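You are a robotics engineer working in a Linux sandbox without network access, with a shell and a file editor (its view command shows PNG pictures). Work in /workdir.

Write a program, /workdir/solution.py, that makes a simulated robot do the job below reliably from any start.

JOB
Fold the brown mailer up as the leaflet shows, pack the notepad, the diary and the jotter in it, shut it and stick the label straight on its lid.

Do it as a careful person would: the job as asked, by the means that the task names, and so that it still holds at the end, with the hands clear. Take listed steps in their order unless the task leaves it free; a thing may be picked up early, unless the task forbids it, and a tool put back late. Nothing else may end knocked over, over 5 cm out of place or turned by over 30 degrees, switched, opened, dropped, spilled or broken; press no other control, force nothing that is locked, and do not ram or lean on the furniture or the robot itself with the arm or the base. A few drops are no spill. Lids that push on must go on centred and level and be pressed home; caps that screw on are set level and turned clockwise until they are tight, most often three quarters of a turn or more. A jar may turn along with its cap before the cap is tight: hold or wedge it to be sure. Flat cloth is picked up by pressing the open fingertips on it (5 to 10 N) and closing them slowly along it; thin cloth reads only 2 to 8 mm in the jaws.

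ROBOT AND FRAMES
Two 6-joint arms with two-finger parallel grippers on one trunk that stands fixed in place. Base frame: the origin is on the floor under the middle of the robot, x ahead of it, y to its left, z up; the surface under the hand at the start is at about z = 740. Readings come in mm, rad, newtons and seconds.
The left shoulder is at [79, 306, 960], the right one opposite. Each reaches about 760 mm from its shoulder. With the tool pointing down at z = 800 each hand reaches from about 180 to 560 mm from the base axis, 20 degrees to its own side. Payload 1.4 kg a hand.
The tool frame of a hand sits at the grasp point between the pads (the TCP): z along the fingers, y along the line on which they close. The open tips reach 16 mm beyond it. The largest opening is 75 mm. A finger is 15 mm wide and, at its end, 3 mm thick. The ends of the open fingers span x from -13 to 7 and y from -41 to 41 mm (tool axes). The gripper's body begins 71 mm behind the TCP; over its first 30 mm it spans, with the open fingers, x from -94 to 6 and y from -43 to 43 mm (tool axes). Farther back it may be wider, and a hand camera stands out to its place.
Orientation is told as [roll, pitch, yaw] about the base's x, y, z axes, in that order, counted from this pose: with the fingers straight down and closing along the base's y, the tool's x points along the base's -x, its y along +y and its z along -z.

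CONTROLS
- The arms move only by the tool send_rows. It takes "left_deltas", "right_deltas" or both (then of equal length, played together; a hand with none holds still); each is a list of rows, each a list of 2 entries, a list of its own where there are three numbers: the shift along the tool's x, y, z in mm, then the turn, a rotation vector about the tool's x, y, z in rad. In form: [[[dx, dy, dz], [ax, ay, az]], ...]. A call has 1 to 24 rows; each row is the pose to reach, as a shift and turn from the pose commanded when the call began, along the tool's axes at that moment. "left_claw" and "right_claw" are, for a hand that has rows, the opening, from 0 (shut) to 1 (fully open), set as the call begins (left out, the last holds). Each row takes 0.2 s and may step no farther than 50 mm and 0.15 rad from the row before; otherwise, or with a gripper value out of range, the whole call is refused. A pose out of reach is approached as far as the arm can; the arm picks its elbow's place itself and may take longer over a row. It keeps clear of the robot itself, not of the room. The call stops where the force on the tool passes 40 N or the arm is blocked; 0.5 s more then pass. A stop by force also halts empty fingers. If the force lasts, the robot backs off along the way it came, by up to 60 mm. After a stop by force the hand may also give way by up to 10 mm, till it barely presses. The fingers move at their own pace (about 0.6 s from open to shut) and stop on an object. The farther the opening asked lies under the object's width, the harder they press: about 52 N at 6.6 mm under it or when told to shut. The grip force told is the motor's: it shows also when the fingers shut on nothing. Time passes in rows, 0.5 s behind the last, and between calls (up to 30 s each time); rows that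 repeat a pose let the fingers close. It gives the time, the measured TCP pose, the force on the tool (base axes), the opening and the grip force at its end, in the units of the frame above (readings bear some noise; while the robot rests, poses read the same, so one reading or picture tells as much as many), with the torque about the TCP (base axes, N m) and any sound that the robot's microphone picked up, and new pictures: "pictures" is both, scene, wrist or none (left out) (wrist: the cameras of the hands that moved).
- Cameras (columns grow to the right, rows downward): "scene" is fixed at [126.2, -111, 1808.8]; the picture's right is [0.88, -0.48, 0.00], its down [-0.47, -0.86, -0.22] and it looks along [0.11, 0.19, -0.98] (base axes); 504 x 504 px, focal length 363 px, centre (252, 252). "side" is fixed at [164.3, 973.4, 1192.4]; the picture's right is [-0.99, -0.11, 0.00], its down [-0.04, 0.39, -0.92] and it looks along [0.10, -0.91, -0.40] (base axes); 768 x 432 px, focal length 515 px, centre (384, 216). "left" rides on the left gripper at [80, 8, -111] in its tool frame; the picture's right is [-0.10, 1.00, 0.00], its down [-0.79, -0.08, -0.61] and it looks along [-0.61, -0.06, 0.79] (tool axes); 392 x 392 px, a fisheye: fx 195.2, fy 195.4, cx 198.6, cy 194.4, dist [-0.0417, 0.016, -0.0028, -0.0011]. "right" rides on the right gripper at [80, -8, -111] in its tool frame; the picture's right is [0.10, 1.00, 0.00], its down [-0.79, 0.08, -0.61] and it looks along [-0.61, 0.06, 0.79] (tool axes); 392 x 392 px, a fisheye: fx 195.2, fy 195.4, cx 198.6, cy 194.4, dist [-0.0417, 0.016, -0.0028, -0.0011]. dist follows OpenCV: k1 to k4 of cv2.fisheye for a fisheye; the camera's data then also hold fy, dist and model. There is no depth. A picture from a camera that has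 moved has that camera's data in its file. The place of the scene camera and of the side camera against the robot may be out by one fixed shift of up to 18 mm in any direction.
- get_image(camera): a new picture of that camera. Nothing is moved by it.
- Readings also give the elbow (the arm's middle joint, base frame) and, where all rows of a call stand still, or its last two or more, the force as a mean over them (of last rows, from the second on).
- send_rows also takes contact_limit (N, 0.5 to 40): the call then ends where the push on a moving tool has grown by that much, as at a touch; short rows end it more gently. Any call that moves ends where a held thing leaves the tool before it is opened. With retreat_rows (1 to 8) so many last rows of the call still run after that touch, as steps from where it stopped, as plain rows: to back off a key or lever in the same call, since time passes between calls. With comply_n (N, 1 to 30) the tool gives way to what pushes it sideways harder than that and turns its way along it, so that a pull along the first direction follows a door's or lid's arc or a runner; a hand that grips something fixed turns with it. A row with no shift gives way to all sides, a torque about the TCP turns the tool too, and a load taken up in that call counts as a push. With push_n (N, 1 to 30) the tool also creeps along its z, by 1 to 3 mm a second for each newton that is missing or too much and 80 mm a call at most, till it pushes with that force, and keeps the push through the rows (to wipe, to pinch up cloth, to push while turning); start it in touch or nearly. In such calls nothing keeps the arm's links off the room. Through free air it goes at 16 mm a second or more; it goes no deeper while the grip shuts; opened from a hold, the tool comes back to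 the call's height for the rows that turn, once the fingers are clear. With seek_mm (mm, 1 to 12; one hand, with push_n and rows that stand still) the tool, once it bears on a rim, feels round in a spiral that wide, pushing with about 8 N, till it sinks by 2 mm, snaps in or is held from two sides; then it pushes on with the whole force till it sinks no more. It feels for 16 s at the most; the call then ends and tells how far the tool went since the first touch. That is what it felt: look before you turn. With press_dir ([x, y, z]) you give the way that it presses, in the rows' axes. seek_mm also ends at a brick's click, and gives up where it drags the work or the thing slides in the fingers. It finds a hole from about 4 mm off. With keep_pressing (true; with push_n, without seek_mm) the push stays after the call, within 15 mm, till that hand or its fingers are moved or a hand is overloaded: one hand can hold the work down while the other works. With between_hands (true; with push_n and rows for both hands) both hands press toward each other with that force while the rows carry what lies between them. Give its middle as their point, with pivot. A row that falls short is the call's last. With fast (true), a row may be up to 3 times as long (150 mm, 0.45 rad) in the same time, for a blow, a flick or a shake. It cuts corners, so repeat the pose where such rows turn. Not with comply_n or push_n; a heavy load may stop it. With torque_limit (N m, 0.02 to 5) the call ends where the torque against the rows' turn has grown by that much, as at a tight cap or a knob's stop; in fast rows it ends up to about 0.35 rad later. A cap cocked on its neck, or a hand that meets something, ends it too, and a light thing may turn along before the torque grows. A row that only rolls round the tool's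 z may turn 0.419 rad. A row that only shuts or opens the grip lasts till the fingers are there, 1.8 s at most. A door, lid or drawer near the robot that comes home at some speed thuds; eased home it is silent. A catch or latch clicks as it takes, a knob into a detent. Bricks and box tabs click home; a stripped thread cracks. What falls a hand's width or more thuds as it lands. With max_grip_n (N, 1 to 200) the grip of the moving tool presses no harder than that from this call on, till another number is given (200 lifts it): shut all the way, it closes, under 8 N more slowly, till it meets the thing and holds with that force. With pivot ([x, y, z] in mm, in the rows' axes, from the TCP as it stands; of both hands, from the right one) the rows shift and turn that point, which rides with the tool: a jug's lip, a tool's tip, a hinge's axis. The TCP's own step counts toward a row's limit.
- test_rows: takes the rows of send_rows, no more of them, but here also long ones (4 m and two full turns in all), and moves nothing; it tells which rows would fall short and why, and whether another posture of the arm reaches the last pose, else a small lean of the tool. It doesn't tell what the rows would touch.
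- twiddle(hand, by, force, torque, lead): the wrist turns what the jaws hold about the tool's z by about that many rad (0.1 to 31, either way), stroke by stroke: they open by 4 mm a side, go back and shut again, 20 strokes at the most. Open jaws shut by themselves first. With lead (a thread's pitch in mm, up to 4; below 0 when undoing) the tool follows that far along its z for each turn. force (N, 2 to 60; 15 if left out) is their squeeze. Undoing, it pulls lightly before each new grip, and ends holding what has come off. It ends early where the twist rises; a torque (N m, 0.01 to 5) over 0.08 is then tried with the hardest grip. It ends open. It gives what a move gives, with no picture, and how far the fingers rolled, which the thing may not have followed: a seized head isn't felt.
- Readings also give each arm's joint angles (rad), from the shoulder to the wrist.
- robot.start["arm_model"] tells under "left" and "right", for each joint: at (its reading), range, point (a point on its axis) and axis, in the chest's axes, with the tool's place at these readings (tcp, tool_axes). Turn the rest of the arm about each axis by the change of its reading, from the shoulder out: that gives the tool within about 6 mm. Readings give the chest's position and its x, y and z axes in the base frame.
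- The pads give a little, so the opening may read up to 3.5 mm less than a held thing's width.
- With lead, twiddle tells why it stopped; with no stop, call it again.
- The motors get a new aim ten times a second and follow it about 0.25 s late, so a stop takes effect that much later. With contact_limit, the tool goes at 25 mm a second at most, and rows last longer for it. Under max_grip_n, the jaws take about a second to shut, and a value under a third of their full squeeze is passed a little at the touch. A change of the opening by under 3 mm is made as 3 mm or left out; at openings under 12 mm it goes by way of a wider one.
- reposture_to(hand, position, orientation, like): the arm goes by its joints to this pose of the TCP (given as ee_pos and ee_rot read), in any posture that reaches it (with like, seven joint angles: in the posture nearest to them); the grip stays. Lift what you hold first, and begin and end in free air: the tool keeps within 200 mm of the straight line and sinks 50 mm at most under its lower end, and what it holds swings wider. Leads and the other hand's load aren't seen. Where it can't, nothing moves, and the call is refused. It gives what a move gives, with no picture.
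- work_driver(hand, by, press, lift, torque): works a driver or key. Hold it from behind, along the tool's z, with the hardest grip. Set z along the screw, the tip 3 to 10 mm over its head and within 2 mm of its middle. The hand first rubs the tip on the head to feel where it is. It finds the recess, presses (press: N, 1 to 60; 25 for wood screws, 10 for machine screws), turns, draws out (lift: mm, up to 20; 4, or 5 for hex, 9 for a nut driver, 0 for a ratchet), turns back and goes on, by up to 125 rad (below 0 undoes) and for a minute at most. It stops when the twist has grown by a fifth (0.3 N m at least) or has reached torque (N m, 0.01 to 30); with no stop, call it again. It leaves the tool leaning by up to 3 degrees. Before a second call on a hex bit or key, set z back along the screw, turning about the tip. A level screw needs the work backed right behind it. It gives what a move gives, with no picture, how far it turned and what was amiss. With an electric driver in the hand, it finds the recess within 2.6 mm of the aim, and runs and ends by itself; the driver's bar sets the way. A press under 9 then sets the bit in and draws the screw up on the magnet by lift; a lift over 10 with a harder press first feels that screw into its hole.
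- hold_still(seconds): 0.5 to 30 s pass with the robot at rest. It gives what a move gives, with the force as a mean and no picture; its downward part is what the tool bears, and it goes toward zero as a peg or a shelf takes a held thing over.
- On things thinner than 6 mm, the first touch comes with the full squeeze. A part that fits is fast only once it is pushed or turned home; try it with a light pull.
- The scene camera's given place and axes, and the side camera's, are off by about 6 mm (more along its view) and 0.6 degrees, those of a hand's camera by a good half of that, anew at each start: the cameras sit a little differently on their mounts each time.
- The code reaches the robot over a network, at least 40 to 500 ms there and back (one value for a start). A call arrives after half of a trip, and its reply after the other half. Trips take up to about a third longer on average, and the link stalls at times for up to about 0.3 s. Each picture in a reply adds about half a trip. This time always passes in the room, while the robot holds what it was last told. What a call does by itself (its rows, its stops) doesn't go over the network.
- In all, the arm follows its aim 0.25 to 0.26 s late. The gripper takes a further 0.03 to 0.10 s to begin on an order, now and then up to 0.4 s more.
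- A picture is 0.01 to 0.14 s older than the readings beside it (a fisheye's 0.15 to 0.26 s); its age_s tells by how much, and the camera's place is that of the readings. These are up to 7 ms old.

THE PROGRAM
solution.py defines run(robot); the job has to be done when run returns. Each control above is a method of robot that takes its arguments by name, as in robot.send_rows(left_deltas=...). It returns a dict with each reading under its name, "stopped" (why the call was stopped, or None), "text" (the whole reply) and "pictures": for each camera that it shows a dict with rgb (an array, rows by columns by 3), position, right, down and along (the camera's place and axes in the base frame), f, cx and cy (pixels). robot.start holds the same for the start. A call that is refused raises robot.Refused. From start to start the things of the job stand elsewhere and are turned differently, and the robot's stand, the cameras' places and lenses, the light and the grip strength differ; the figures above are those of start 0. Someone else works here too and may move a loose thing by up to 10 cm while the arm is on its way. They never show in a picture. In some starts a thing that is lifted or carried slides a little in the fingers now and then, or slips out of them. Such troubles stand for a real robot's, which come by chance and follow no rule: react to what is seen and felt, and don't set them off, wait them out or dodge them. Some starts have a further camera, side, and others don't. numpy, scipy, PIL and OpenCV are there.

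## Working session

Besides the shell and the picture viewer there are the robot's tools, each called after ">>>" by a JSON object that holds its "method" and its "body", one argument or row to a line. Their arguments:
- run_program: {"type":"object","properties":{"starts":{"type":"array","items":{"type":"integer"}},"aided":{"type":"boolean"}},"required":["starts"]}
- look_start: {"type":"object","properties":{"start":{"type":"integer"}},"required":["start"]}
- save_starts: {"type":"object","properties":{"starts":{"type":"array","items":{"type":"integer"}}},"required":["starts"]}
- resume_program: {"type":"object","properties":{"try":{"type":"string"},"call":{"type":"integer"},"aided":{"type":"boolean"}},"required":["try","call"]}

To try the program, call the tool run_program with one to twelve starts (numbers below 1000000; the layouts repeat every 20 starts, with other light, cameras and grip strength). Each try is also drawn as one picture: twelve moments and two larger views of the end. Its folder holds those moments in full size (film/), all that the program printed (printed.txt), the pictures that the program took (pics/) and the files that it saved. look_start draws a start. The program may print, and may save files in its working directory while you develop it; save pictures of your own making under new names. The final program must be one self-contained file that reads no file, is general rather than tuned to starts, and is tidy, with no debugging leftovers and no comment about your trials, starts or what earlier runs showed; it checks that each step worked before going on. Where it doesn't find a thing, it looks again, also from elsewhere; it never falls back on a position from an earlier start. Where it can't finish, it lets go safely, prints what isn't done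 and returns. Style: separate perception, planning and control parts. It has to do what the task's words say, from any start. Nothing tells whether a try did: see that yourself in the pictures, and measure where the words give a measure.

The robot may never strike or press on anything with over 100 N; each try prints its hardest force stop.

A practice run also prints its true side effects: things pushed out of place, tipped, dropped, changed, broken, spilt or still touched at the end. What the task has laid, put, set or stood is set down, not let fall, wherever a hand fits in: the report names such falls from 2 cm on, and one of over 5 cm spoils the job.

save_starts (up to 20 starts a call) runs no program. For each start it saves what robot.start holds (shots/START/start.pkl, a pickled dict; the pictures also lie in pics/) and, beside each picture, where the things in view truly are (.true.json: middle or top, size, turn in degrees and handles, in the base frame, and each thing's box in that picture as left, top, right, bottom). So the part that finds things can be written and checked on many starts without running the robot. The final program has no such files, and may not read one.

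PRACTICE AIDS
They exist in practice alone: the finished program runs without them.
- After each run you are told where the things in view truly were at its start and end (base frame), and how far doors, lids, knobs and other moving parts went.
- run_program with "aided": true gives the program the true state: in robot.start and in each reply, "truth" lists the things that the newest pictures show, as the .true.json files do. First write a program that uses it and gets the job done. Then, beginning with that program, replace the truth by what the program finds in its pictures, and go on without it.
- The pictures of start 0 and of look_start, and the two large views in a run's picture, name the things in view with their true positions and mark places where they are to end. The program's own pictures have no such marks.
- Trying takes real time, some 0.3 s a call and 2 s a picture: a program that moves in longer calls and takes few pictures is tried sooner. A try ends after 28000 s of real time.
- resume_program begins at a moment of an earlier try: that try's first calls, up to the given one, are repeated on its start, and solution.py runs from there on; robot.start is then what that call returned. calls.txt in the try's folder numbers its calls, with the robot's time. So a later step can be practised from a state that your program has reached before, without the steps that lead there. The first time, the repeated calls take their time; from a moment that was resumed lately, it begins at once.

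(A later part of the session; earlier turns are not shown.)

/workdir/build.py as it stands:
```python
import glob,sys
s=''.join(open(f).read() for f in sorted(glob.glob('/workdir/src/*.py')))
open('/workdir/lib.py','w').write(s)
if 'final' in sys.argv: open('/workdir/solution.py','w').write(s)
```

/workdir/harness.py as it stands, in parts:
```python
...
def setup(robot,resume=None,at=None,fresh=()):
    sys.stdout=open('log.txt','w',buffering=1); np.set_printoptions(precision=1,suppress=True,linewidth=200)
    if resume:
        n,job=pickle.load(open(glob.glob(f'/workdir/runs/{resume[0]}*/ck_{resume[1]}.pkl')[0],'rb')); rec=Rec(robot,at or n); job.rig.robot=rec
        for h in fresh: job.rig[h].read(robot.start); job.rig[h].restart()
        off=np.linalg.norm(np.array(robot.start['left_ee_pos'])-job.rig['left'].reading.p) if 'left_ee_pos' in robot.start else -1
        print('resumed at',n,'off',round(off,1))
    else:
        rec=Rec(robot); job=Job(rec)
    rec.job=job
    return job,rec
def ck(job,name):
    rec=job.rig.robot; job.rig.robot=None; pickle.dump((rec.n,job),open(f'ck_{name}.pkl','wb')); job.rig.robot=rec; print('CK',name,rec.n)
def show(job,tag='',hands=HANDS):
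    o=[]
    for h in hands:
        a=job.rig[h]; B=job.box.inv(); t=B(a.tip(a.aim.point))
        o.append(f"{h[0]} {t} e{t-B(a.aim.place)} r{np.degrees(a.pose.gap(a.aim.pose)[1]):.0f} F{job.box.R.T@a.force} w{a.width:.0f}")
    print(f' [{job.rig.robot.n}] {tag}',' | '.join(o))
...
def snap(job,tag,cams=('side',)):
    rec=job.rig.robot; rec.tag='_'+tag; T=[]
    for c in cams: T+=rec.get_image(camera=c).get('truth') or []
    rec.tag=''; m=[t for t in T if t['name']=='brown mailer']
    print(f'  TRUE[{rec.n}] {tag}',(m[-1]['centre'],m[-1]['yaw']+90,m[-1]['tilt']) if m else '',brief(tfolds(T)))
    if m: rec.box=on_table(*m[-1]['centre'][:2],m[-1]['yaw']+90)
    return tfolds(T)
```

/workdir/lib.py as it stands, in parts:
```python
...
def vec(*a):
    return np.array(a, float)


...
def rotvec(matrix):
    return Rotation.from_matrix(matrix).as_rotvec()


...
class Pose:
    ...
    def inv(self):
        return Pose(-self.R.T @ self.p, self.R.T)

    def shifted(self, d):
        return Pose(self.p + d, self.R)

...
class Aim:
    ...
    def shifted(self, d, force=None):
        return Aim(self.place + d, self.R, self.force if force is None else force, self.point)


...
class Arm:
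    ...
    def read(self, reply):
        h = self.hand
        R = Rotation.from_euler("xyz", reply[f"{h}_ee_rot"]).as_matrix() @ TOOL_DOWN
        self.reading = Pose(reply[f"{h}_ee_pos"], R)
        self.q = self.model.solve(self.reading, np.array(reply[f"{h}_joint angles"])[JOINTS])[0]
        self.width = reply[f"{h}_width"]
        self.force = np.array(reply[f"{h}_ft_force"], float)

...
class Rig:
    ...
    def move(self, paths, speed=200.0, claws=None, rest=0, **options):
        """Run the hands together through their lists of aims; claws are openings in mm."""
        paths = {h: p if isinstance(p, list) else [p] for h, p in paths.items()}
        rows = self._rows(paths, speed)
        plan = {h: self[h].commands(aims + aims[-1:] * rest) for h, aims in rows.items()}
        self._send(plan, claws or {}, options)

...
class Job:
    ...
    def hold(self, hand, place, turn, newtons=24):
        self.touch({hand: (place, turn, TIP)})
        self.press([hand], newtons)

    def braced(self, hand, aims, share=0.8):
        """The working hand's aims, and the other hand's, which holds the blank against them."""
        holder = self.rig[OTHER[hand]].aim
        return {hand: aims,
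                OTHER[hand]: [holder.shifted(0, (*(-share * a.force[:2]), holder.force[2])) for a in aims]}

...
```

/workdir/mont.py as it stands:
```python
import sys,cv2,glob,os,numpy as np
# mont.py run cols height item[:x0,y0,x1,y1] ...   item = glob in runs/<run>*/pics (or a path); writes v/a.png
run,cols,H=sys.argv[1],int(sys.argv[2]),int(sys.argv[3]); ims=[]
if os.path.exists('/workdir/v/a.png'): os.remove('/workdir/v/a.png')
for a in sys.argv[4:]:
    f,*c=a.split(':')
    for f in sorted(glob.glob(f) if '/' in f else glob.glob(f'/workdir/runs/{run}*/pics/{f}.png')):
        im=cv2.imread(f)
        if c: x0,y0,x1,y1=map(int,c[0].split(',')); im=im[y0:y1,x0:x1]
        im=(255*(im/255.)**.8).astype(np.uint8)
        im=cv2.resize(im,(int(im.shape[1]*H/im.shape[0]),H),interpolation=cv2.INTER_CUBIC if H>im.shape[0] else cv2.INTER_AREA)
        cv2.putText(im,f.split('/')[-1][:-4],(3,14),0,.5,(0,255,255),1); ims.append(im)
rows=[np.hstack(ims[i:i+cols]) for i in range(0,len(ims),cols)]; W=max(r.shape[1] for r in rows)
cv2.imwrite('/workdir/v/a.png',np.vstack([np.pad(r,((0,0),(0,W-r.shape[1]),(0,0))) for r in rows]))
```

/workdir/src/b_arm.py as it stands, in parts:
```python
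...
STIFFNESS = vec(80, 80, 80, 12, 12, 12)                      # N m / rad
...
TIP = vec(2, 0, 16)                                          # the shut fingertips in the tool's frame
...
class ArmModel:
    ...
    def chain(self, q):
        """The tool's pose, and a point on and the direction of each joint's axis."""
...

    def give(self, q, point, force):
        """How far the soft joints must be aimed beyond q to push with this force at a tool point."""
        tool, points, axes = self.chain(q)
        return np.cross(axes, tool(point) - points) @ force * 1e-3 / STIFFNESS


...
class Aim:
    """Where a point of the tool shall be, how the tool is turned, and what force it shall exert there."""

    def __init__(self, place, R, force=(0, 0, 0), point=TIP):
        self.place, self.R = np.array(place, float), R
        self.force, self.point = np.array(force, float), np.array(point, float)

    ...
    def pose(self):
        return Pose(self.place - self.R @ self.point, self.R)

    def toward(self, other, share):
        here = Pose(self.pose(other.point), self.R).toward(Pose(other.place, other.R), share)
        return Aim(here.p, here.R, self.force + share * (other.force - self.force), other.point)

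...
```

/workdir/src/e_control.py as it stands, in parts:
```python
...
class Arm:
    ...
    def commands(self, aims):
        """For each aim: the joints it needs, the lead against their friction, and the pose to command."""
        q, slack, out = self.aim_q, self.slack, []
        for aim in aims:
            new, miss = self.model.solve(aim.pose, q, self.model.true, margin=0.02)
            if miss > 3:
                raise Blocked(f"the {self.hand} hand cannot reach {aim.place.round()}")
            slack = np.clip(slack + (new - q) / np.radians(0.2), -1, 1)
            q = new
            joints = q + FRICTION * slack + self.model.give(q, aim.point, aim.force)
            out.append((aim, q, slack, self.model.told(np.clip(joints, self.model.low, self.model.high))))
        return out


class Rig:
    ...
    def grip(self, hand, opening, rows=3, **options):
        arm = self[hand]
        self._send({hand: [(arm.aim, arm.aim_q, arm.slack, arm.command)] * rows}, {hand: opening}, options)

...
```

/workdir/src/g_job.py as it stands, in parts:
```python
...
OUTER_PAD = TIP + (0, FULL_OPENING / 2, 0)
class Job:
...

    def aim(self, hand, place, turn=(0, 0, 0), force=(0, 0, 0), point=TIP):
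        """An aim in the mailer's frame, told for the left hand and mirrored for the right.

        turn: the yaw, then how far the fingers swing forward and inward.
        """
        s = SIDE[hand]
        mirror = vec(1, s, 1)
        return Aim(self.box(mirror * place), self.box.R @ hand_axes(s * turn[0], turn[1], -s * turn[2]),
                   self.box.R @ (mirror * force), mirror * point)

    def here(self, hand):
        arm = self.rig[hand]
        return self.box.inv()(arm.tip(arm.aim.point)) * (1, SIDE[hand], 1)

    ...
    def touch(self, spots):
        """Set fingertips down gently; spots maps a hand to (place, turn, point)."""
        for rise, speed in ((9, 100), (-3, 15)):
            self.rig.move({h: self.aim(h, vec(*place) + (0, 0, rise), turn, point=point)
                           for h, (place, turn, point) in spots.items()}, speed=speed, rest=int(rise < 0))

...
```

View /workdir/runs/022_start15/film.png

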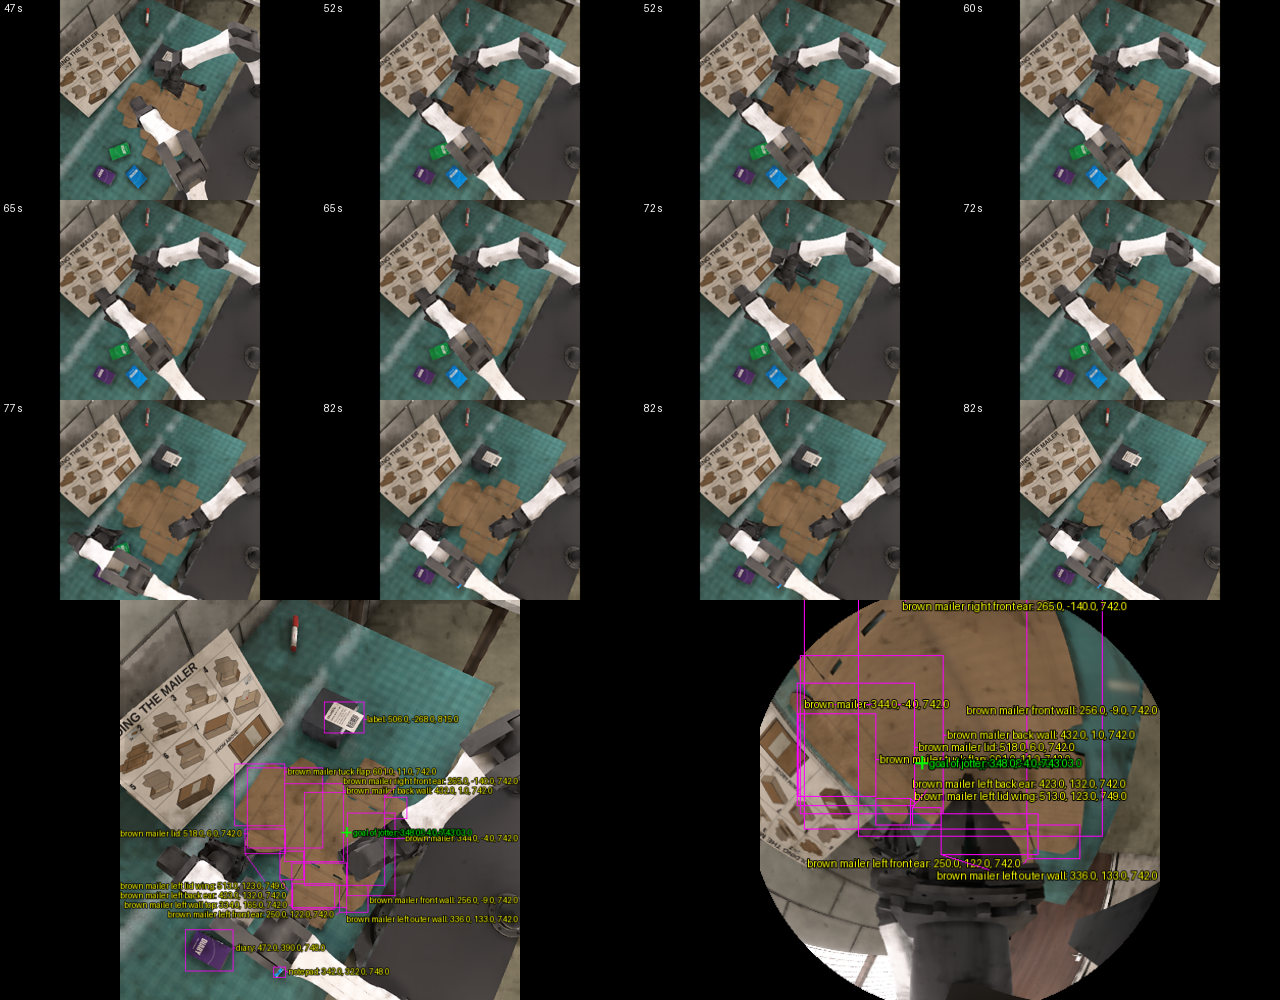

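```bash
cd /workdir; python3 - <<'E'
s=open('harness.py').read()
s=s.replace("def ck(job,name):","""def guard(f):
    import traceback
    def run(robot):
        try: f(robot)
        except Exception as e:
            tb=traceback.extract_tb(e.__traceback__); print('EXC',type(e).__name__,str(e)[:200],[(t.name,t.lineno) for t in tb][1:])
            if LAST:
                try: show(LAST[0],'at exc'); snap(LAST[0],'exc',('side','left','right'))
                except Exception as e2: print(e2)
    return run
LAST=[]
def ck(job,name):""").replace("    rec.job=job\n","    rec.job=job; LAST.append(job)\n")
open('harness.py','w').write(s)
E
cat > solution.py <<'E'
import sys
sys.path.insert(0,'/workdir')
from harness import *
@guard
def run(robot):
    job,rec=setup(robot,('021','wing')); rig=job.rig
    A=job.aim; here=job.here; L,R='left','right'; Z=vec(0,0,1)
    T=(0,0,50); H=(-60,30,10)
    rig.move({L:A(L,(175,175,40),T),R:A(R,(-35,-30,50),H)},claws={L:0})
    job.hold(R,(-35,-30,3),H); show(job,'held')
    for i in range(3):
        r=rec.hold_still(seconds=1); print(r['right_ft_force'],r['right_ee_pos'],r['right_moment'],r['right_joint angles'])
    for p in [(175,165,9),(175,150,8),(175,135,7),(175,125,7),(175,112,6)]:
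        rig.move({L:A(L,p,T)},speed=50,rest=1); show(job,'under'); print(rec.last['right_joint angles'],rec.last['right_moment'])
E
```

```text
(no output)
```

>>> {"method": "resume_program", "body": {
  "try": "runs/021_start15",
  "call": 52,
  "aided": true
}}

```text
start 15: the program ran to its end; ended at 91 s after 12 calls; force stops 0; side effects: order box is still touched; order box left dust is still touched; picture: runs/023_start15/film.png
truly, at the start (base frame, mm): brown mailer middle [322.0, -11.0, 741.0], turned -82.0 degrees; notepad middle [342.0, 322.0, 748.0], turned -13.0 degrees; brown mailer inside top [326.0, -10.0, 743.0], turned -82.0 degrees; diary middle [472.0, 390.0, 748.0], turned 6.0 degrees; jotter middle [472.0, 270.0, 748.0], turned -127.0 degrees; label middle [506.0, -268.0, 815.0], turned -88.0 degrees; brown mailer front wall middle [235.0, -23.0, 741.0], turned to 0.0 degrees (shut 90.0, open 0.0); brown mailer left inner wall middle [295.0, 189.0, 741.0], turned to 0.0 degrees (shut 90.0, open 0.0); brown mailer right front ear middle [254.0, -153.0, 741.0], turned to -0.0 degrees (shut 90.0, open 0.0); brown mailer right outer wall middle [341.0, -147.0, 741.0], turned to 0.0 degrees (shut 90.0, open 0.0); brown mailer left wall top middle [299.0, 157.0, 741.0], turned to 0.0 degrees (shut 90.0, open 0.0); brown mailer left back ear middle [390.0, 131.0, 741.0], turned to 0.0 degrees (shut 90.0, open 0.0); brown mailer left front ear middle [219.0, 107.0, 741.0], turned to -0.0 degrees (shut 90.0, open 0.0); brown mailer back wall middle [410.0, 1.0, 741.0], turned to -0.0 degrees (shut 90.0, open 0.0); brown mailer left outer wall middle [304.0, 125.0, 741.0], turned to 0.0 degrees (shut 90.0, open 0.0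); brown mailer right wall top middle [345.0, -179.0, 741.0], turned to 0.0 degrees (shut 90.0, open 0.0)
truly, at the end (base frame, mm): brown mailer middle [344.0, -3.0, 741.0], turned -86.0 degrees; notepad middle [342.0, 322.0, 748.0], turned -13.0 degrees; brown mailer inside top [348.0, -3.0, 743.0], turned -86.0 degrees; diary middle [472.0, 390.0, 748.0], turned 6.0 degrees; jotter middle [472.0, 270.0, 748.0], turned -127.0 degrees; label middle [506.0, -268.0, 815.0], turned -88.0 degrees; brown mailer left lid wing middle [512.0, 125.0, 749.0], turned to 21.0 degrees (shut 90.0, open 0.0); brown mailer front wall middle [257.0, -9.0, 742.0], turned to 0.1 degrees (shut 90.0, open 0.0); brown mailer left back ear middle [422.0, 133.0, 742.0], turned to 0.0 degrees (shut 90.0, open 0.0); brown mailer left front ear middle [249.0, 122.0, 742.0], turned to 0.0 degrees (shut 90.0, open 0.0); brown mailer left outer wall middle [335.0, 134.0, 742.0], turned to 0.0 degrees (shut 90.0, open 0.0); brown mailer back wall middle [432.0, 3.0, 742.0], turned to -0.0 degrees (shut 90.0, open 0.0); brown mailer lid middle [518.0, 9.0, 741.0], turned to -0.0 degrees (shut 90.0, open 0.0); brown mailer left wall top middle [333.0, 166.0, 742.0], turned to -0.0 degrees (shut 90.0, open 0.0); brown mailer tuck flap middle [601.0, 14.0, 742.0], turned to 0.1 degrees (shut 90.0, open 0.0); brown mailer right front ear middle [267.0, -140.0, 742.0], turned to 0.0 degrees (shut 90.0, open 0.0)
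truly, parts that move: brown mailer front wall turns from 90 (shut) to 0 (open) degrees: 0 at the start, 0 to 0.1 on the way, 0.1 at the end; brown mailer left inner wall turns from 90 (shut) to 0 (open) degrees: 0 at the start, 0 to 0 on the way, -0 at the end; brown mailer right front ear turns from 90 (shut) to 0 (open) degrees: -0 at the start, -0 to -0 on the way, 0 at the end; brown mailer right outer wall turns from 90 (shut) to 0 (open) degrees: 0 at the start, 0 to 0 on the way, 0 at the end; brown mailer left wall top turns from 90 (shut) to 0 (open) degrees: 0 at the start, 0 to 0 on the way, -0 at the end; brown mailer left back ear turns from 90 (shut) to 0 (open) degrees: 0 at the start, 0 to 0 on the way, 0 at the end; brown mailer left front ear turns from 90 (shut) to 0 (open) degrees: -0 at the start, -0 to -0 on the way, 0 at the end; brown mailer back wall turns from 90 (shut) to 0 (open) degrees: -0 at the start, -0 to -0 on the way, -0 at the end
```

```bash
cd /workdir; cat runs/023_start15/log.txt
```

```text
resumed at 52 off 0.2
 [56] held l [175.3 176.1  40. ] e[ 0.3  1.1 -0. ] r0 F[-5.2 -0.9  1.8] w0 | r [-39.6  25.1   0.4] e[-3.6 -5.  -3.3] r1 F[ 1.6  0.7 20.2] w0
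[1.5, 0.3, 18.8] [303.6, 9.4, 753.7] [0.12, -0.07, 0.06] [1.059, 0.644, 0.0, 2.011, 0.113, 1.909, -0.141]
[1.5, 0.4, 19.9] [303.6, 9.4, 753.7] [0.14, -0.05, 0.08] [1.059, 0.644, 0.0, 2.011, 0.113, 1.909, -0.141]
[1.6, 0.5, 19.5] [303.6, 9.4, 753.7] [0.15, -0.1, 0.05] [1.059, 0.644, 0.0, 2.011, 0.112, 1.911, -0.141]
 [60] under l [173.9 165.8   9.1] e[-1.1  0.8  0.1] r0 F[0.4 0.5 2.7] w0 | r [-39.6  25.1   0.3] e[-3.6 -5.  -3.3] r1 F[ 0.5  1.  20.5] w0
[1.059, 0.644, 0.0, 2.011, 0.112, 1.911, -0.14] [0.11, -0.05, 0.05]
 [61] under l [174.1 150.    7.3] e[-0.9  0.  -0.7] r0 F[ 4.   0.2 -1. ] w0 | r [-39.5  25.1   0.3] e[-3.5 -5.  -3.3] r1 F[ 2.2 -0.4 19.9] w0
[1.059, 0.644, 0.0, 2.011, 0.112, 1.911, -0.14] [0.12, -0.13, 0.04]
 [62] under l [174.4 137.6   6.1] e[-0.6  2.6 -0.9] r0 F[ 5.3  2.3 -1.7] w0 | r [-39.5  25.1   0.3] e[-3.5 -5.  -3.3] r1 F[ 0.8  0.4 20.3] w0
[1.059, 0.644, 0.0, 2.011, 0.112, 1.911, -0.14] [0.09, -0.08, 0.08]
 [63] under l [175.1 132.1   4.1] e[ 0.1  7.1 -2.9] r1 F[ 4.6  2.7 -1.4] w0 | r [-39.5  25.    0.4] e[-3.6 -5.1 -3.2] r1 F[ 1.4 -0.8 20.4] w0
[1.059, 0.644, 0.0, 2.011, 0.112, 1.911, -0.14] [0.12, -0.1, 0.08]
 [64] under l [175.7 128.8   3.8] e[ 0.7 16.8 -2.2] r2 F[4.1 6.4 0.2] w0 | r [-39.5  25.    0.4] e[-3.5 -5.1 -3.2] r1 F[ 0.6  0.7 20.7] w0
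[1.059, 0.644, 0.0, 2.011, 0.112, 1.911, -0.14] [0.07, -0.11, 0.04]
```

```bash
cd /workdir
cat > solution.py <<'E'
import sys
sys.path.insert(0,'/workdir')
from harness import *
@guard
def run(robot):
    job,rec=setup(robot,('021','wing')); rig=job.rig
    A=job.aim; here=job.here; L,R='left','right'; Z=vec(0,0,1)
    T=(0,0,52); H=(-60,30,10)
    rig.move({L:A(L,(185,175,40),T),R:A(R,(-35,-30,50),H)},claws={L:0})
    job.hold(R,(-35,-30,3),H,22)
    rig.move({L:[A(L,(185,165,7),T),A(L,(185,135,5),T)]},speed=50,rest=1); show(job,'under',[L])
    ck(job,'under')
    def at(b,r,v,back=0,inw=0):
        t=np.radians(b); rad=vec(np.cos(t),0,np.sin(t)); tg=vec(-np.sin(t),0,np.cos(t))
        return A(L,vec(59,v,1.5)+r*rad-3*tg,(0,-back,52),(200+b*1.5)/r*tg-vec(0,inw,0))
    for leg in ([(6,126,131,0,2),(12,126,127,0,2)],[(18,126,120,0,2),(24,126,112,0,2)],[(28,126,100,0,2),(32,120,85,0,2)],[(45,116,85),(60,116,85)],[(75,100,85),(85,75,85,5),(90,50,85,5)],[(100,48,85,10),(110,48,85,10)],[(122,48,85,10),(135,48,85,10)]):
        rig.move(job.braced(L,[at(*a) for a in leg]),speed=50,rest=1); show(job,str(leg[-1])); snap(job,'b',(L,'side'))
    ck(job,'b135')
    rig.move(job.braced(L,[at(110,48,85,10),at(85,50,90,10).shifted(0,(0,0,0)),A(L,(75,190,90),T)]),speed=80); snap(job,'off',(L,'side'))
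    ck(job,'back')
E
```

```text
(no output)
```

>>> {"method": "resume_program", "body": {
  "try": "runs/021_start15",
  "call": 52,
  "aided": true
}}

```text
start 15: the program ran to its end; ended at 102 s after 29 calls; force stops 0; side effects: order box is still touched; picture: runs/024_start15/film.png
truly, at the start (base frame, mm): brown mailer middle [322.0, -11.0, 741.0], turned -82.0 degrees; notepad middle [342.0, 322.0, 748.0], turned -13.0 degrees; brown mailer inside top [326.0, -10.0, 743.0], turned -82.0 degrees; diary middle [472.0, 390.0, 748.0], turned 6.0 degrees; jotter middle [472.0, 270.0, 748.0], turned -127.0 degrees; label middle [506.0, -268.0, 815.0], turned -88.0 degrees; brown mailer front wall middle [235.0, -23.0, 741.0], turned to 0.0 degrees (shut 90.0, open 0.0); brown mailer left inner wall middle [295.0, 189.0, 741.0], turned to 0.0 degrees (shut 90.0, open 0.0); brown mailer right front ear middle [254.0, -153.0, 741.0], turned to -0.0 degrees (shut 90.0, open 0.0); brown mailer right outer wall middle [341.0, -147.0, 741.0], turned to 0.0 degrees (shut 90.0, open 0.0); brown mailer left wall top middle [299.0, 157.0, 741.0], turned to 0.0 degrees (shut 90.0, open 0.0); brown mailer left back ear middle [390.0, 131.0, 741.0], turned to 0.0 degrees (shut 90.0, open 0.0); brown mailer left front ear middle [219.0, 107.0, 741.0], turned to -0.0 degrees (shut 90.0, open 0.0); brown mailer back wall middle [410.0, 1.0, 741.0], turned to -0.0 degrees (shut 90.0, open 0.0); brown mailer left outer wall middle [304.0, 125.0, 741.0], turned to 0.0 degrees (shut 90.0, open 0.0); brown mailer right wall top middle [345.0, -179.0, 741.0], turned to 0.0 degrees (shut 90.0, open 0.0)
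truly, at the end (base frame, mm): brown mailer middle [345.0, -3.0, 741.0], turned -86.0 degrees; notepad middle [342.0, 322.0, 748.0], turned -13.0 degrees; brown mailer inside top [349.0, -3.0, 743.0], turned -86.0 degrees; diary middle [472.0, 390.0, 748.0], turned 6.0 degrees; jotter middle [472.0, 270.0, 748.0], turned -127.0 degrees; label middle [506.0, -268.0, 815.0], turned -88.0 degrees; brown mailer front wall middle [257.0, -9.0, 742.0], turned to 0.1 degrees (shut 90.0, open 0.0); brown mailer left front ear middle [249.0, 122.0, 742.0], turned to 0.0 degrees (shut 90.0, open 0.0); brown mailer left outer wall middle [335.0, 134.0, 741.0], turned to 0.0 degrees (shut 90.0, open 0.0); brown mailer left back ear middle [422.0, 134.0, 742.0], turned to 0.0 degrees (shut 90.0, open 0.0); brown mailer left inner wall middle [330.0, 198.0, 742.0], turned to -0.0 degrees (shut 90.0, open 0.0); brown mailer left wall top middle [333.0, 167.0, 742.0], turned to -0.0 degrees (shut 90.0, open 0.0); brown mailer back wall middle [433.0, 3.0, 741.0], turned to -0.0 degrees (shut 90.0, open 0.0); brown mailer left lid wing middle [512.0, 123.0, 755.0], turned to 40.1 degrees (shut 90.0, open 0.0); brown mailer right front ear middle [267.0, -140.0, 742.0], turned to 0.0 degrees (shut 90.0, open 0.0); brown mailer right outer wall middle [354.0, -140.0, 742.0], turned to 0.0 degrees (shut 90.0, open 0.0)
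truly, parts that move: brown mailer front wall turns from 90 (shut) to 0 (open) degrees: 0 at the start, 0 to 0.1 on the way, 0.1 at the end; brown mailer left inner wall turns from 90 (shut) to 0 (open) degrees: 0 at the start, 0 to 0 on the way, -0 at the end; brown mailer right front ear turns from 90 (shut) to 0 (open) degrees: -0 at the start, -0 to -0 on the way, 0 at the end; brown mailer right outer wall turns from 90 (shut) to 0 (open) degrees: 0 at the start, 0 to 0 on the way, 0 at the end; brown mailer left wall top turns from 90 (shut) to 0 (open) degrees: 0 at the start, 0 to 0 on the way, -0 at the end; brown mailer left back ear turns from 90 (shut) to 0 (open) degrees: 0 at the start, 0 to 0 on the way, 0 at the end; brown mailer left front ear turns from 90 (shut) to 0 (open) degrees: -0 at the start, -0 to -0 on the way, 0 at the end; brown mailer back wall turns from 90 (shut) to 0 (open) degrees: -0 at the start, -0 to 5.9 on the way, -0 at the end
```

```bash
cd /workdir; cat runs/024_start15/log.txt; python3 mont.py 024 3 300 '*_side:130,20,520,330'
```

```text
resumed at 52 off 0.2
 [57] under l [184.6 135.9   3.8] e[-0.4  0.9 -1.2] r0 F[ 5.7  1.  -2.5] w0
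CK under 57
 [58] (12, 126, 127, 0, 2) l [182.9 127.   26. ] e[0.1 0.  1.3] r0 F[ 3.2  3.8 -1.9] w0 | r [-37.8  29.    1.7] e[-1.8 -1.5 -1.8] r1 F[-0.8 -1.9 19.5] w0
  TRUE[60] b ([345.0, -3.0, 741.0], 4.0, 0) back=2 Lw=37
 [61] (24, 126, 112, 0, 2) l [176.  113.6  48.3] e[ 0.7  1.6 -1.7] r0 F[ 6.1  2.8 -2.1] w0 | r [-37.7  29.    1.7] e[-1.7 -1.5 -1.8] r1 F[-0.3 -2.5 19.1] w0
  TRUE[63] b ([345.0, -3.0, 741.0], 4.0, 0) back=6 Lw=62 lid=4
 [64] (32, 120, 85, 0, 2) l [155.8  77.8  66.8] e[-6.5 -7.2  4.2] r1 F[ 6.5 -0.6 -1.5] w0 | r [-37.6  29.2   1.8] e[-1.7 -1.3 -1.8] r1 F[ 1.2 -0.4 18.2] w0
  TRUE[66] b ([345.0, -3.0, 741.0], 4.0, 0) Lw=40
 [67] (60, 116, 85) l [109.1  82.7 102.4] e[-10.5  -2.3   1.9] r2 F[ 4.8  1.  -0.8] w0 | r [-36.3  27.    1.5] e[-0.4 -3.5 -2. ] r0 F[-0.9 -1.9 17.7] w0
  TRUE[69] b ([345.0, -3.0, 741.0], 4.0, 0) Lw=40
 [70] (90, 50, 85, 5) l [25.8 84.5 46.9] e[-36.2  -0.5  -4.6] r8 F[1.3 1.1 0.4] w0 | r [-35.1  28.1   2. ] e[ 0.8 -2.3 -1.6] r0 F[-5.2 -1.  18.5] w0
  TRUE[72] b ([345.0, -3.0, 741.0], 4.0, 0) Lw=40
 [73] (110, 48, 85, 10) l [ 8.2 87.8 39.4] e[-37.2   2.8  -8.2] r8 F[ 2.5 -0.6 -1.6] w0 | r [-35.   28.2   2. ] e[ 1.  -2.2 -1.6] r0 F[-4.7 -1.9 17.8] w0
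  TRUE[75] b ([345.0, -3.0, 741.0], 4.0, 0) Lw=40
 [76] (135, 48, 85, 10) l [-7.6 93.9 16.4] e[-34.8   8.9 -21.1] r8 F[ 3.4  0.4 -2.6] w0 | r [-35.1  28.1   2. ] e[ 0.8 -2.3 -1.6] r0 F[-3.1 -0.7 17. ] w0
  TRUE[78] b ([345.0, -3.0, 741.0], 4.0, 0) Lw=40
CK b135 78
  TRUE[81] off ([345.0, -3.0, 741.0], 4.0, 0) Lw=40
CK back 81
```

View /workdir/v/a.png

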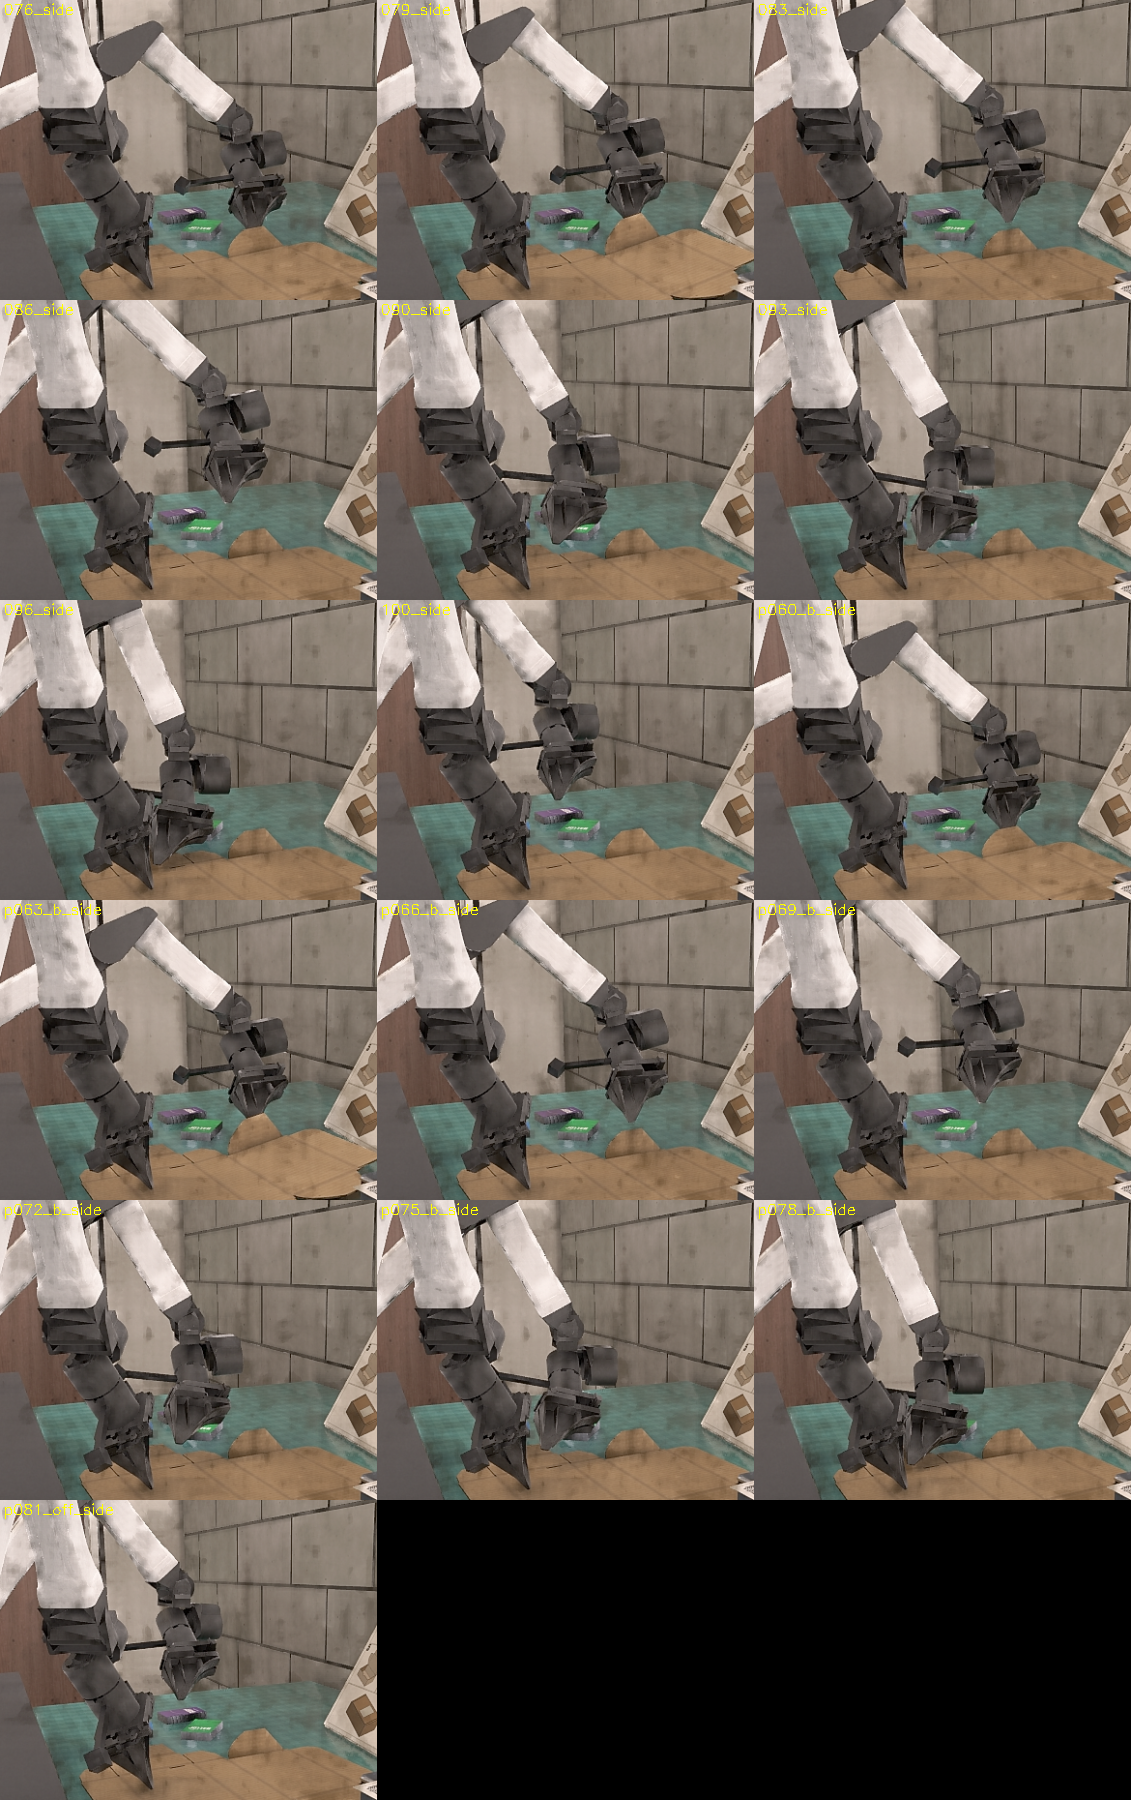

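```bash
cd /workdir
python3 - <<'E'
s=open('src/b_arm.py').read()
s=s.replace('''    def give(self, q, point, force):
        """How far the soft joints must be aimed beyond q to push with this force at a tool point."""
        tool, points, axes = self.chain(q)
        return np.cross(axes, tool(point) - points) @ force * 1e-3 / STIFFNESS''','''    def give(self, q, aim):
        """How far the soft joints must be aimed beyond q to exert the aim's force and torque."""
        tool, points, axes = self.chain(q)
        return (np.cross(axes, tool(aim.point) - points) @ aim.force + axes @ aim.torque) * 1e-3 / STIFFNESS''')
s=s.replace('''    def __init__(self, place, R, force=(0, 0, 0), point=TIP):
        self.place, self.R = np.array(place, float), R
        self.force, self.point = np.array(force, float), np.array(point, float)''','''    torque = np.zeros(3)

    def __init__(self, place, R, force=(0, 0, 0), point=TIP, torque=(0, 0, 0)):
        self.place, self.R = np.array(place, float), R
        self.force, self.point, self.torque = (np.array(a, float) for a in (force, point, torque))''')
s=s.replace('''        return Aim(here.p, here.R, self.force + share * (other.force - self.force), other.point)''','''        return Aim(here.p, here.R, self.force + share * (other.force - self.force), other.point,
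                   self.torque + share * (other.torque - self.torque))''')
open('src/b_arm.py','w').write(s)
s=open('src/e_control.py').read()
s=s.replace("self.model.give(q, aim.point, aim.force)","self.model.give(q, aim)")
open('src/e_control.py','w').write(s)
s=open('src/g_job.py').read()
s=s.replace("force=(0, 0, 0), point=TIP):","force=(0, 0, 0), point=TIP, torque=(0, 0, 0)):").replace("self.box.R @ (mirror * force), mirror * point)","self.box.R @ (mirror * force), mirror * point, self.box.R @ (s * mirror * torque))")
open('src/g_job.py','w').write(s)
E
python3 build.py
cat > solution.py <<'E'
import sys
sys.path.insert(0,'/workdir')
from harness import *
@guard
def run(robot):
    job,rec=setup(robot,('017','drag')); rig=job.rig
    A=job.aim; here=job.here; L,R='left','right'; Z=vec(0,0,1)
    P=OUTER_PAD
    rig.move({L:A(L,(-47,50,40),(-90,2,0),point=P),R:A(R,(100,200,100))},claws={L:75})
    job.touch({L:((-47,50,3),(-90,2,0),P)}); show(job,'touch',[L])
    p=here(L)
    def W(tilt,down,lift):  # lift: upward force of the far finger
        t=np.radians(tilt); arm=72*vec(-np.cos(t),0,np.sin(t)); f=lift*vec(np.sin(t),0,np.cos(t))
        return A(L,p,(-90,-tilt,0),vec(0,0,-down),P,np.cross(arm,f))
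    rig.move({L:W(-2.3,24,-4)},rest=1); show(job,'press',[L]); snap(job,'press',(L,))
    rig.grip(L,0,rows=8,max_grip_n=10); show(job,'squeeze',[L]); print(rec.last['left_gripper_force']); snap(job,'sq',(L,))
    ck(job,'sq')
    rig.move({L:W(-2.3,20,0)},rest=1); show(job,'even',[L])
    for leg in ([(-2,20,2),(-1,20,3),(1,19,4),(3,18,5),(5,18,5)],[(8,18,5),(11,18,5),(15,18,5)],[(20,18,5),(25,18,5)],[(30,18,5),(35,18,5)]):
        rig.move({L:[W(*a) for a in leg]},rest=1); show(job,str(leg[-1]),[L]); print(rec.last['left_gripper_force'],np.degrees(rotvec(job.box.R.T@rig[L].pose.R@rig[L].aim.R.T@job.box.R)),rec.last['left_moment']); snap(job,'t',(L,))
    rig.grip(L,75,rows=3); snap(job,'open',(L,'side'))
E
```

```text
(no output)
```

>>> {"method": "resume_program", "body": {
  "try": "runs/017_start15",
  "call": 39,
  "aided": true
}}

```text
start 15: the program ran to its end; ended at 75 s after 19 calls; force stops 0; side effects: order box is still touched; picture: runs/025_start15/film.png
truly, at the start (base frame, mm): brown mailer middle [322.0, -11.0, 741.0], turned -82.0 degrees; notepad middle [342.0, 322.0, 748.0], turned -13.0 degrees; brown mailer inside top [326.0, -10.0, 743.0], turned -82.0 degrees; diary middle [472.0, 390.0, 748.0], turned 6.0 degrees; jotter middle [472.0, 270.0, 748.0], turned -127.0 degrees; label middle [506.0, -268.0, 815.0], turned -88.0 degrees; brown mailer front wall middle [235.0, -23.0, 741.0], turned to 0.0 degrees (shut 90.0, open 0.0); brown mailer left inner wall middle [295.0, 189.0, 741.0], turned to 0.0 degrees (shut 90.0, open 0.0); brown mailer right front ear middle [254.0, -153.0, 741.0], turned to -0.0 degrees (shut 90.0, open 0.0); brown mailer right outer wall middle [341.0, -147.0, 741.0], turned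 to 0.0 degrees (shut 90.0, open 0.0); brown mailer left wall top middle [299.0, 157.0, 741.0], turned to 0.0 degrees (shut 90.0, open 0.0); brown mailer left back ear middle [390.0, 131.0, 741.0], turned to 0.0 degrees (shut 90.0, open 0.0); brown mailer left front ear middle [219.0, 107.0, 741.0], turned to -0.0 degrees (shut 90.0, open 0.0); brown mailer back wall middle [410.0, 1.0, 741.0], turned to -0.0 degrees (shut 90.0, open 0.0); brown mailer left outer wall middle [304.0, 125.0, 741.0], turned to 0.0 degrees (shut 90.0, open 0.0); brown mailer right wall top middle [345.0, -179.0, 741.0], turned to 0.0 degrees (shut 90.0, open 0.0)
truly, at the end (base frame, mm): brown mailer middle [334.0, -4.0, 742.0], turned -85.0 degrees; notepad middle [342.0, 322.0, 748.0], turned -13.0 degrees; brown mailer inside top [338.0, -3.0, 743.0], turned -85.0 degrees; diary middle [472.0, 390.0, 748.0], turned 6.0 degrees; jotter middle [472.0, 270.0, 748.0], turned -127.0 degrees; label middle [506.0, -268.0, 815.0], turned -88.0 degrees; brown mailer front wall middle [247.0, -12.0, 742.0], turned to 0.2 degrees (shut 90.0, open 0.0); brown mailer left front ear middle [236.0, 119.0, 742.0], turned to 0.0 degrees (shut 90.0, open 0.0); brown mailer left outer wall middle [322.0, 133.0, 742.0], turned to 0.3 degrees (shut 90.0, open 0.0); label feeder middle [544.0, -267.0, 777.0], turned -88.0 degrees; brown mailer right back ear middle [432.0, -127.0, 742.0], turned to 0.0 degrees (shut 90.0, open 0.0); brown mailer left wall top middle [319.0, 165.0, 742.0], turned to 0.0 degrees (shut 90.0, open 0.0); brown mailer right lid wing middle [520.0, -106.0, 742.0], turned to 0.0 degrees (shut 90.0, open 0.0); brown mailer right inner wall middle [352.0, -205.0, 742.0], turned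 to -0.0 degrees (shut 90.0, open 0.0); brown mailer right wall top middle [349.0, -173.0, 742.0], turned to -0.0 degrees (shut 90.0, open 0.0); brown mailer right outer wall middle [346.0, -141.0, 742.0], turned to 0.1 degrees (shut 90.0, open 0.0)
truly, parts that move: brown mailer front wall turns from 90 (shut) to 0 (open) degrees: 0 at the start, 0 to 8.4 on the way, 0.2 at the end; brown mailer left inner wall turns from 90 (shut) to 0 (open) degrees: 0 at the start, 0 to 0 on the way, 0 at the end; brown mailer right front ear turns from 90 (shut) to 0 (open) degrees: -0 at the start, -0 to -0 on the way, 0 at the end; brown mailer right outer wall turns from 90 (shut) to 0 (open) degrees: 0 at the start, 0 to 0.1 on the way, 0.1 at the end; brown mailer left wall top turns from 90 (shut) to 0 (open) degrees: 0 at the start, 0 to 0 on the way, 0 at the end; brown mailer left back ear turns from 90 (shut) to 0 (open) degrees: 0 at the start, 0 to 0 on the way, 0 at the end; brown mailer left front ear turns from 90 (shut) to 0 (open) degrees: -0 at the start, -0 to -0 on the way, 0 at the end; brown mailer back wall turns from 90 (shut) to 0 (open) degrees: -0 at the start, -0 to -0 on the way, -0 at the end
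```

```bash
cd /workdir; cat runs/025_start15/log.txt; python3 mont.py 025 4 280 'p*_left'
```

```text
resumed at 39 off 0.9
 [42] touch l [-48.6  51.4   3.8] e[-1.6  1.4  3.8] r0 F[-0.8  0.8  4.8] w75
 [43] press l [-50.3  51.6   2.4] e[-1.8  0.1 -1.4] r0 F[ 1.9 -0.9 20.7] w75
  TRUE[44] press ([344.0, -3.0, 741.0], 4.0, 0) 
 [45] squeeze l [-50.2  51.6   2.3] e[-1.7  0.2 -1.5] r0 F[ 1.8 -1.2 20.1] w69
6.4
  TRUE[46] sq ([342.0, -3.0, 741.0], 4.0, 0) 
CK sq 46
 [47] even l [-50.1  51.5   2.6] e[-1.6  0.1 -1.2] r0 F[ 2.5 -2.  17. ] w69
 [48] (5, 18, 5) l [-49.8  52.6   2.1] e[-1.2  1.2 -1.7] r1 F[-3.2  2.5 20.8] w65
13.3 [ 0.6  0.4 -0.2] [0.0, -0.95, 0.12]
  TRUE[49] t ([343.0, -3.0, 741.0], 4.0, 0) 
 [50] (15, 18, 5) l [-42.4  50.1  -1.3] e[ 6.1 -1.3 -5.1] r1 F[ 1.6 -1.  13.8] w37
0.2 [-0.5 -0.6 -0.7] [0.13, -0.38, 0.0]
  TRUE[51] t ([339.0, -4.0, 742.0], 5.0, 0) 
 [52] (25, 18, 5) l [-37.7  47.  -11.2] e[ 10.8  -4.5 -15. ] r2 F[-1.1  3.5 12.5] w0
3.8 [-2.  -1.1 -0.7] [0.08, -0.14, 0.0]
  TRUE[53] t ([332.0, -5.0, 742.0], 5.0, 0) 
 [54] (35, 18, 5) l [-39.2  46.2 -16.6] e[  9.3  -5.3 -20.4] r3 F[-2.9  2.9  9.9] w0
4.3 [-2.2 -1.6 -0.7] [0.05, -0.09, -0.01]
  TRUE[55] t ([332.0, -5.0, 742.0], 5.0, 0) 
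  TRUE[58] open ([334.0, -4.0, 742.0], 5.0, 0) 
```

View /workdir/v/a.png

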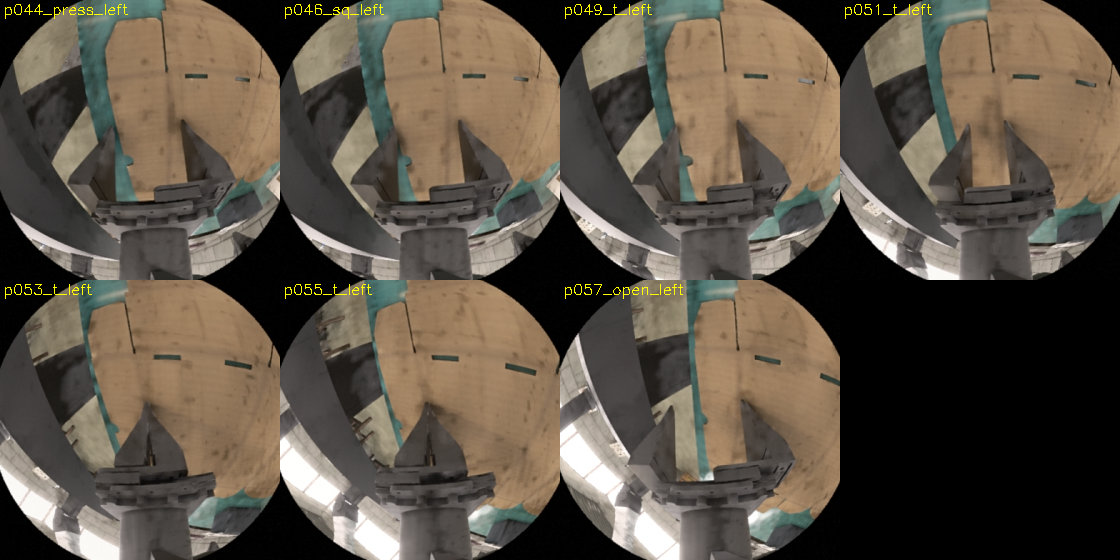

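```bash
cd /workdir; cat > solution.py <<'E'
import sys
sys.path.insert(0,'/workdir')
from harness import *
@guard
def run(robot):
    job,rec=setup(robot,('025','sq')); rig=job.rig
    A=job.aim; here=job.here; L,R='left','right'; Z=vec(0,0,1)
    P=OUTER_PAD
    p=job.box.inv()(rig[L].aim.place)
    def W(tilt,down,lift):  # lift: upward force of the far finger
        t=np.radians(tilt); arm=68*vec(-np.cos(t),0,np.sin(t)); f=lift*vec(np.sin(t),0,np.cos(t))
        return A(L,p,(-90,-tilt,0),vec(0,0,-down),P,np.cross(arm,f))
    rig.move({L:W(-2.3,26,-2)},rest=4,claws={L:0},max_grip_n=14); show(job,'even',[L]); print(rec.last['left_gripper_force'])
    rig.move({L:[W(*a) for a in [(0,24,3),(5,22,5),(11,21,6),(17,21,6),(23,21,6),(29,21,6),(35,21,6)]]}); show(job,'up',[L]); print(rec.last['left_gripper_force'],np.degrees(rotvec(job.box.R.T@rig[L].pose.R@rig[L].aim.R.T@job.box.R)),rec.last['left_moment']); snap(job,'t',(L,))
    rig.grip(L,75,rows=3); snap(job,'open',(L,'side'))
E
```

```text
(no output)
```

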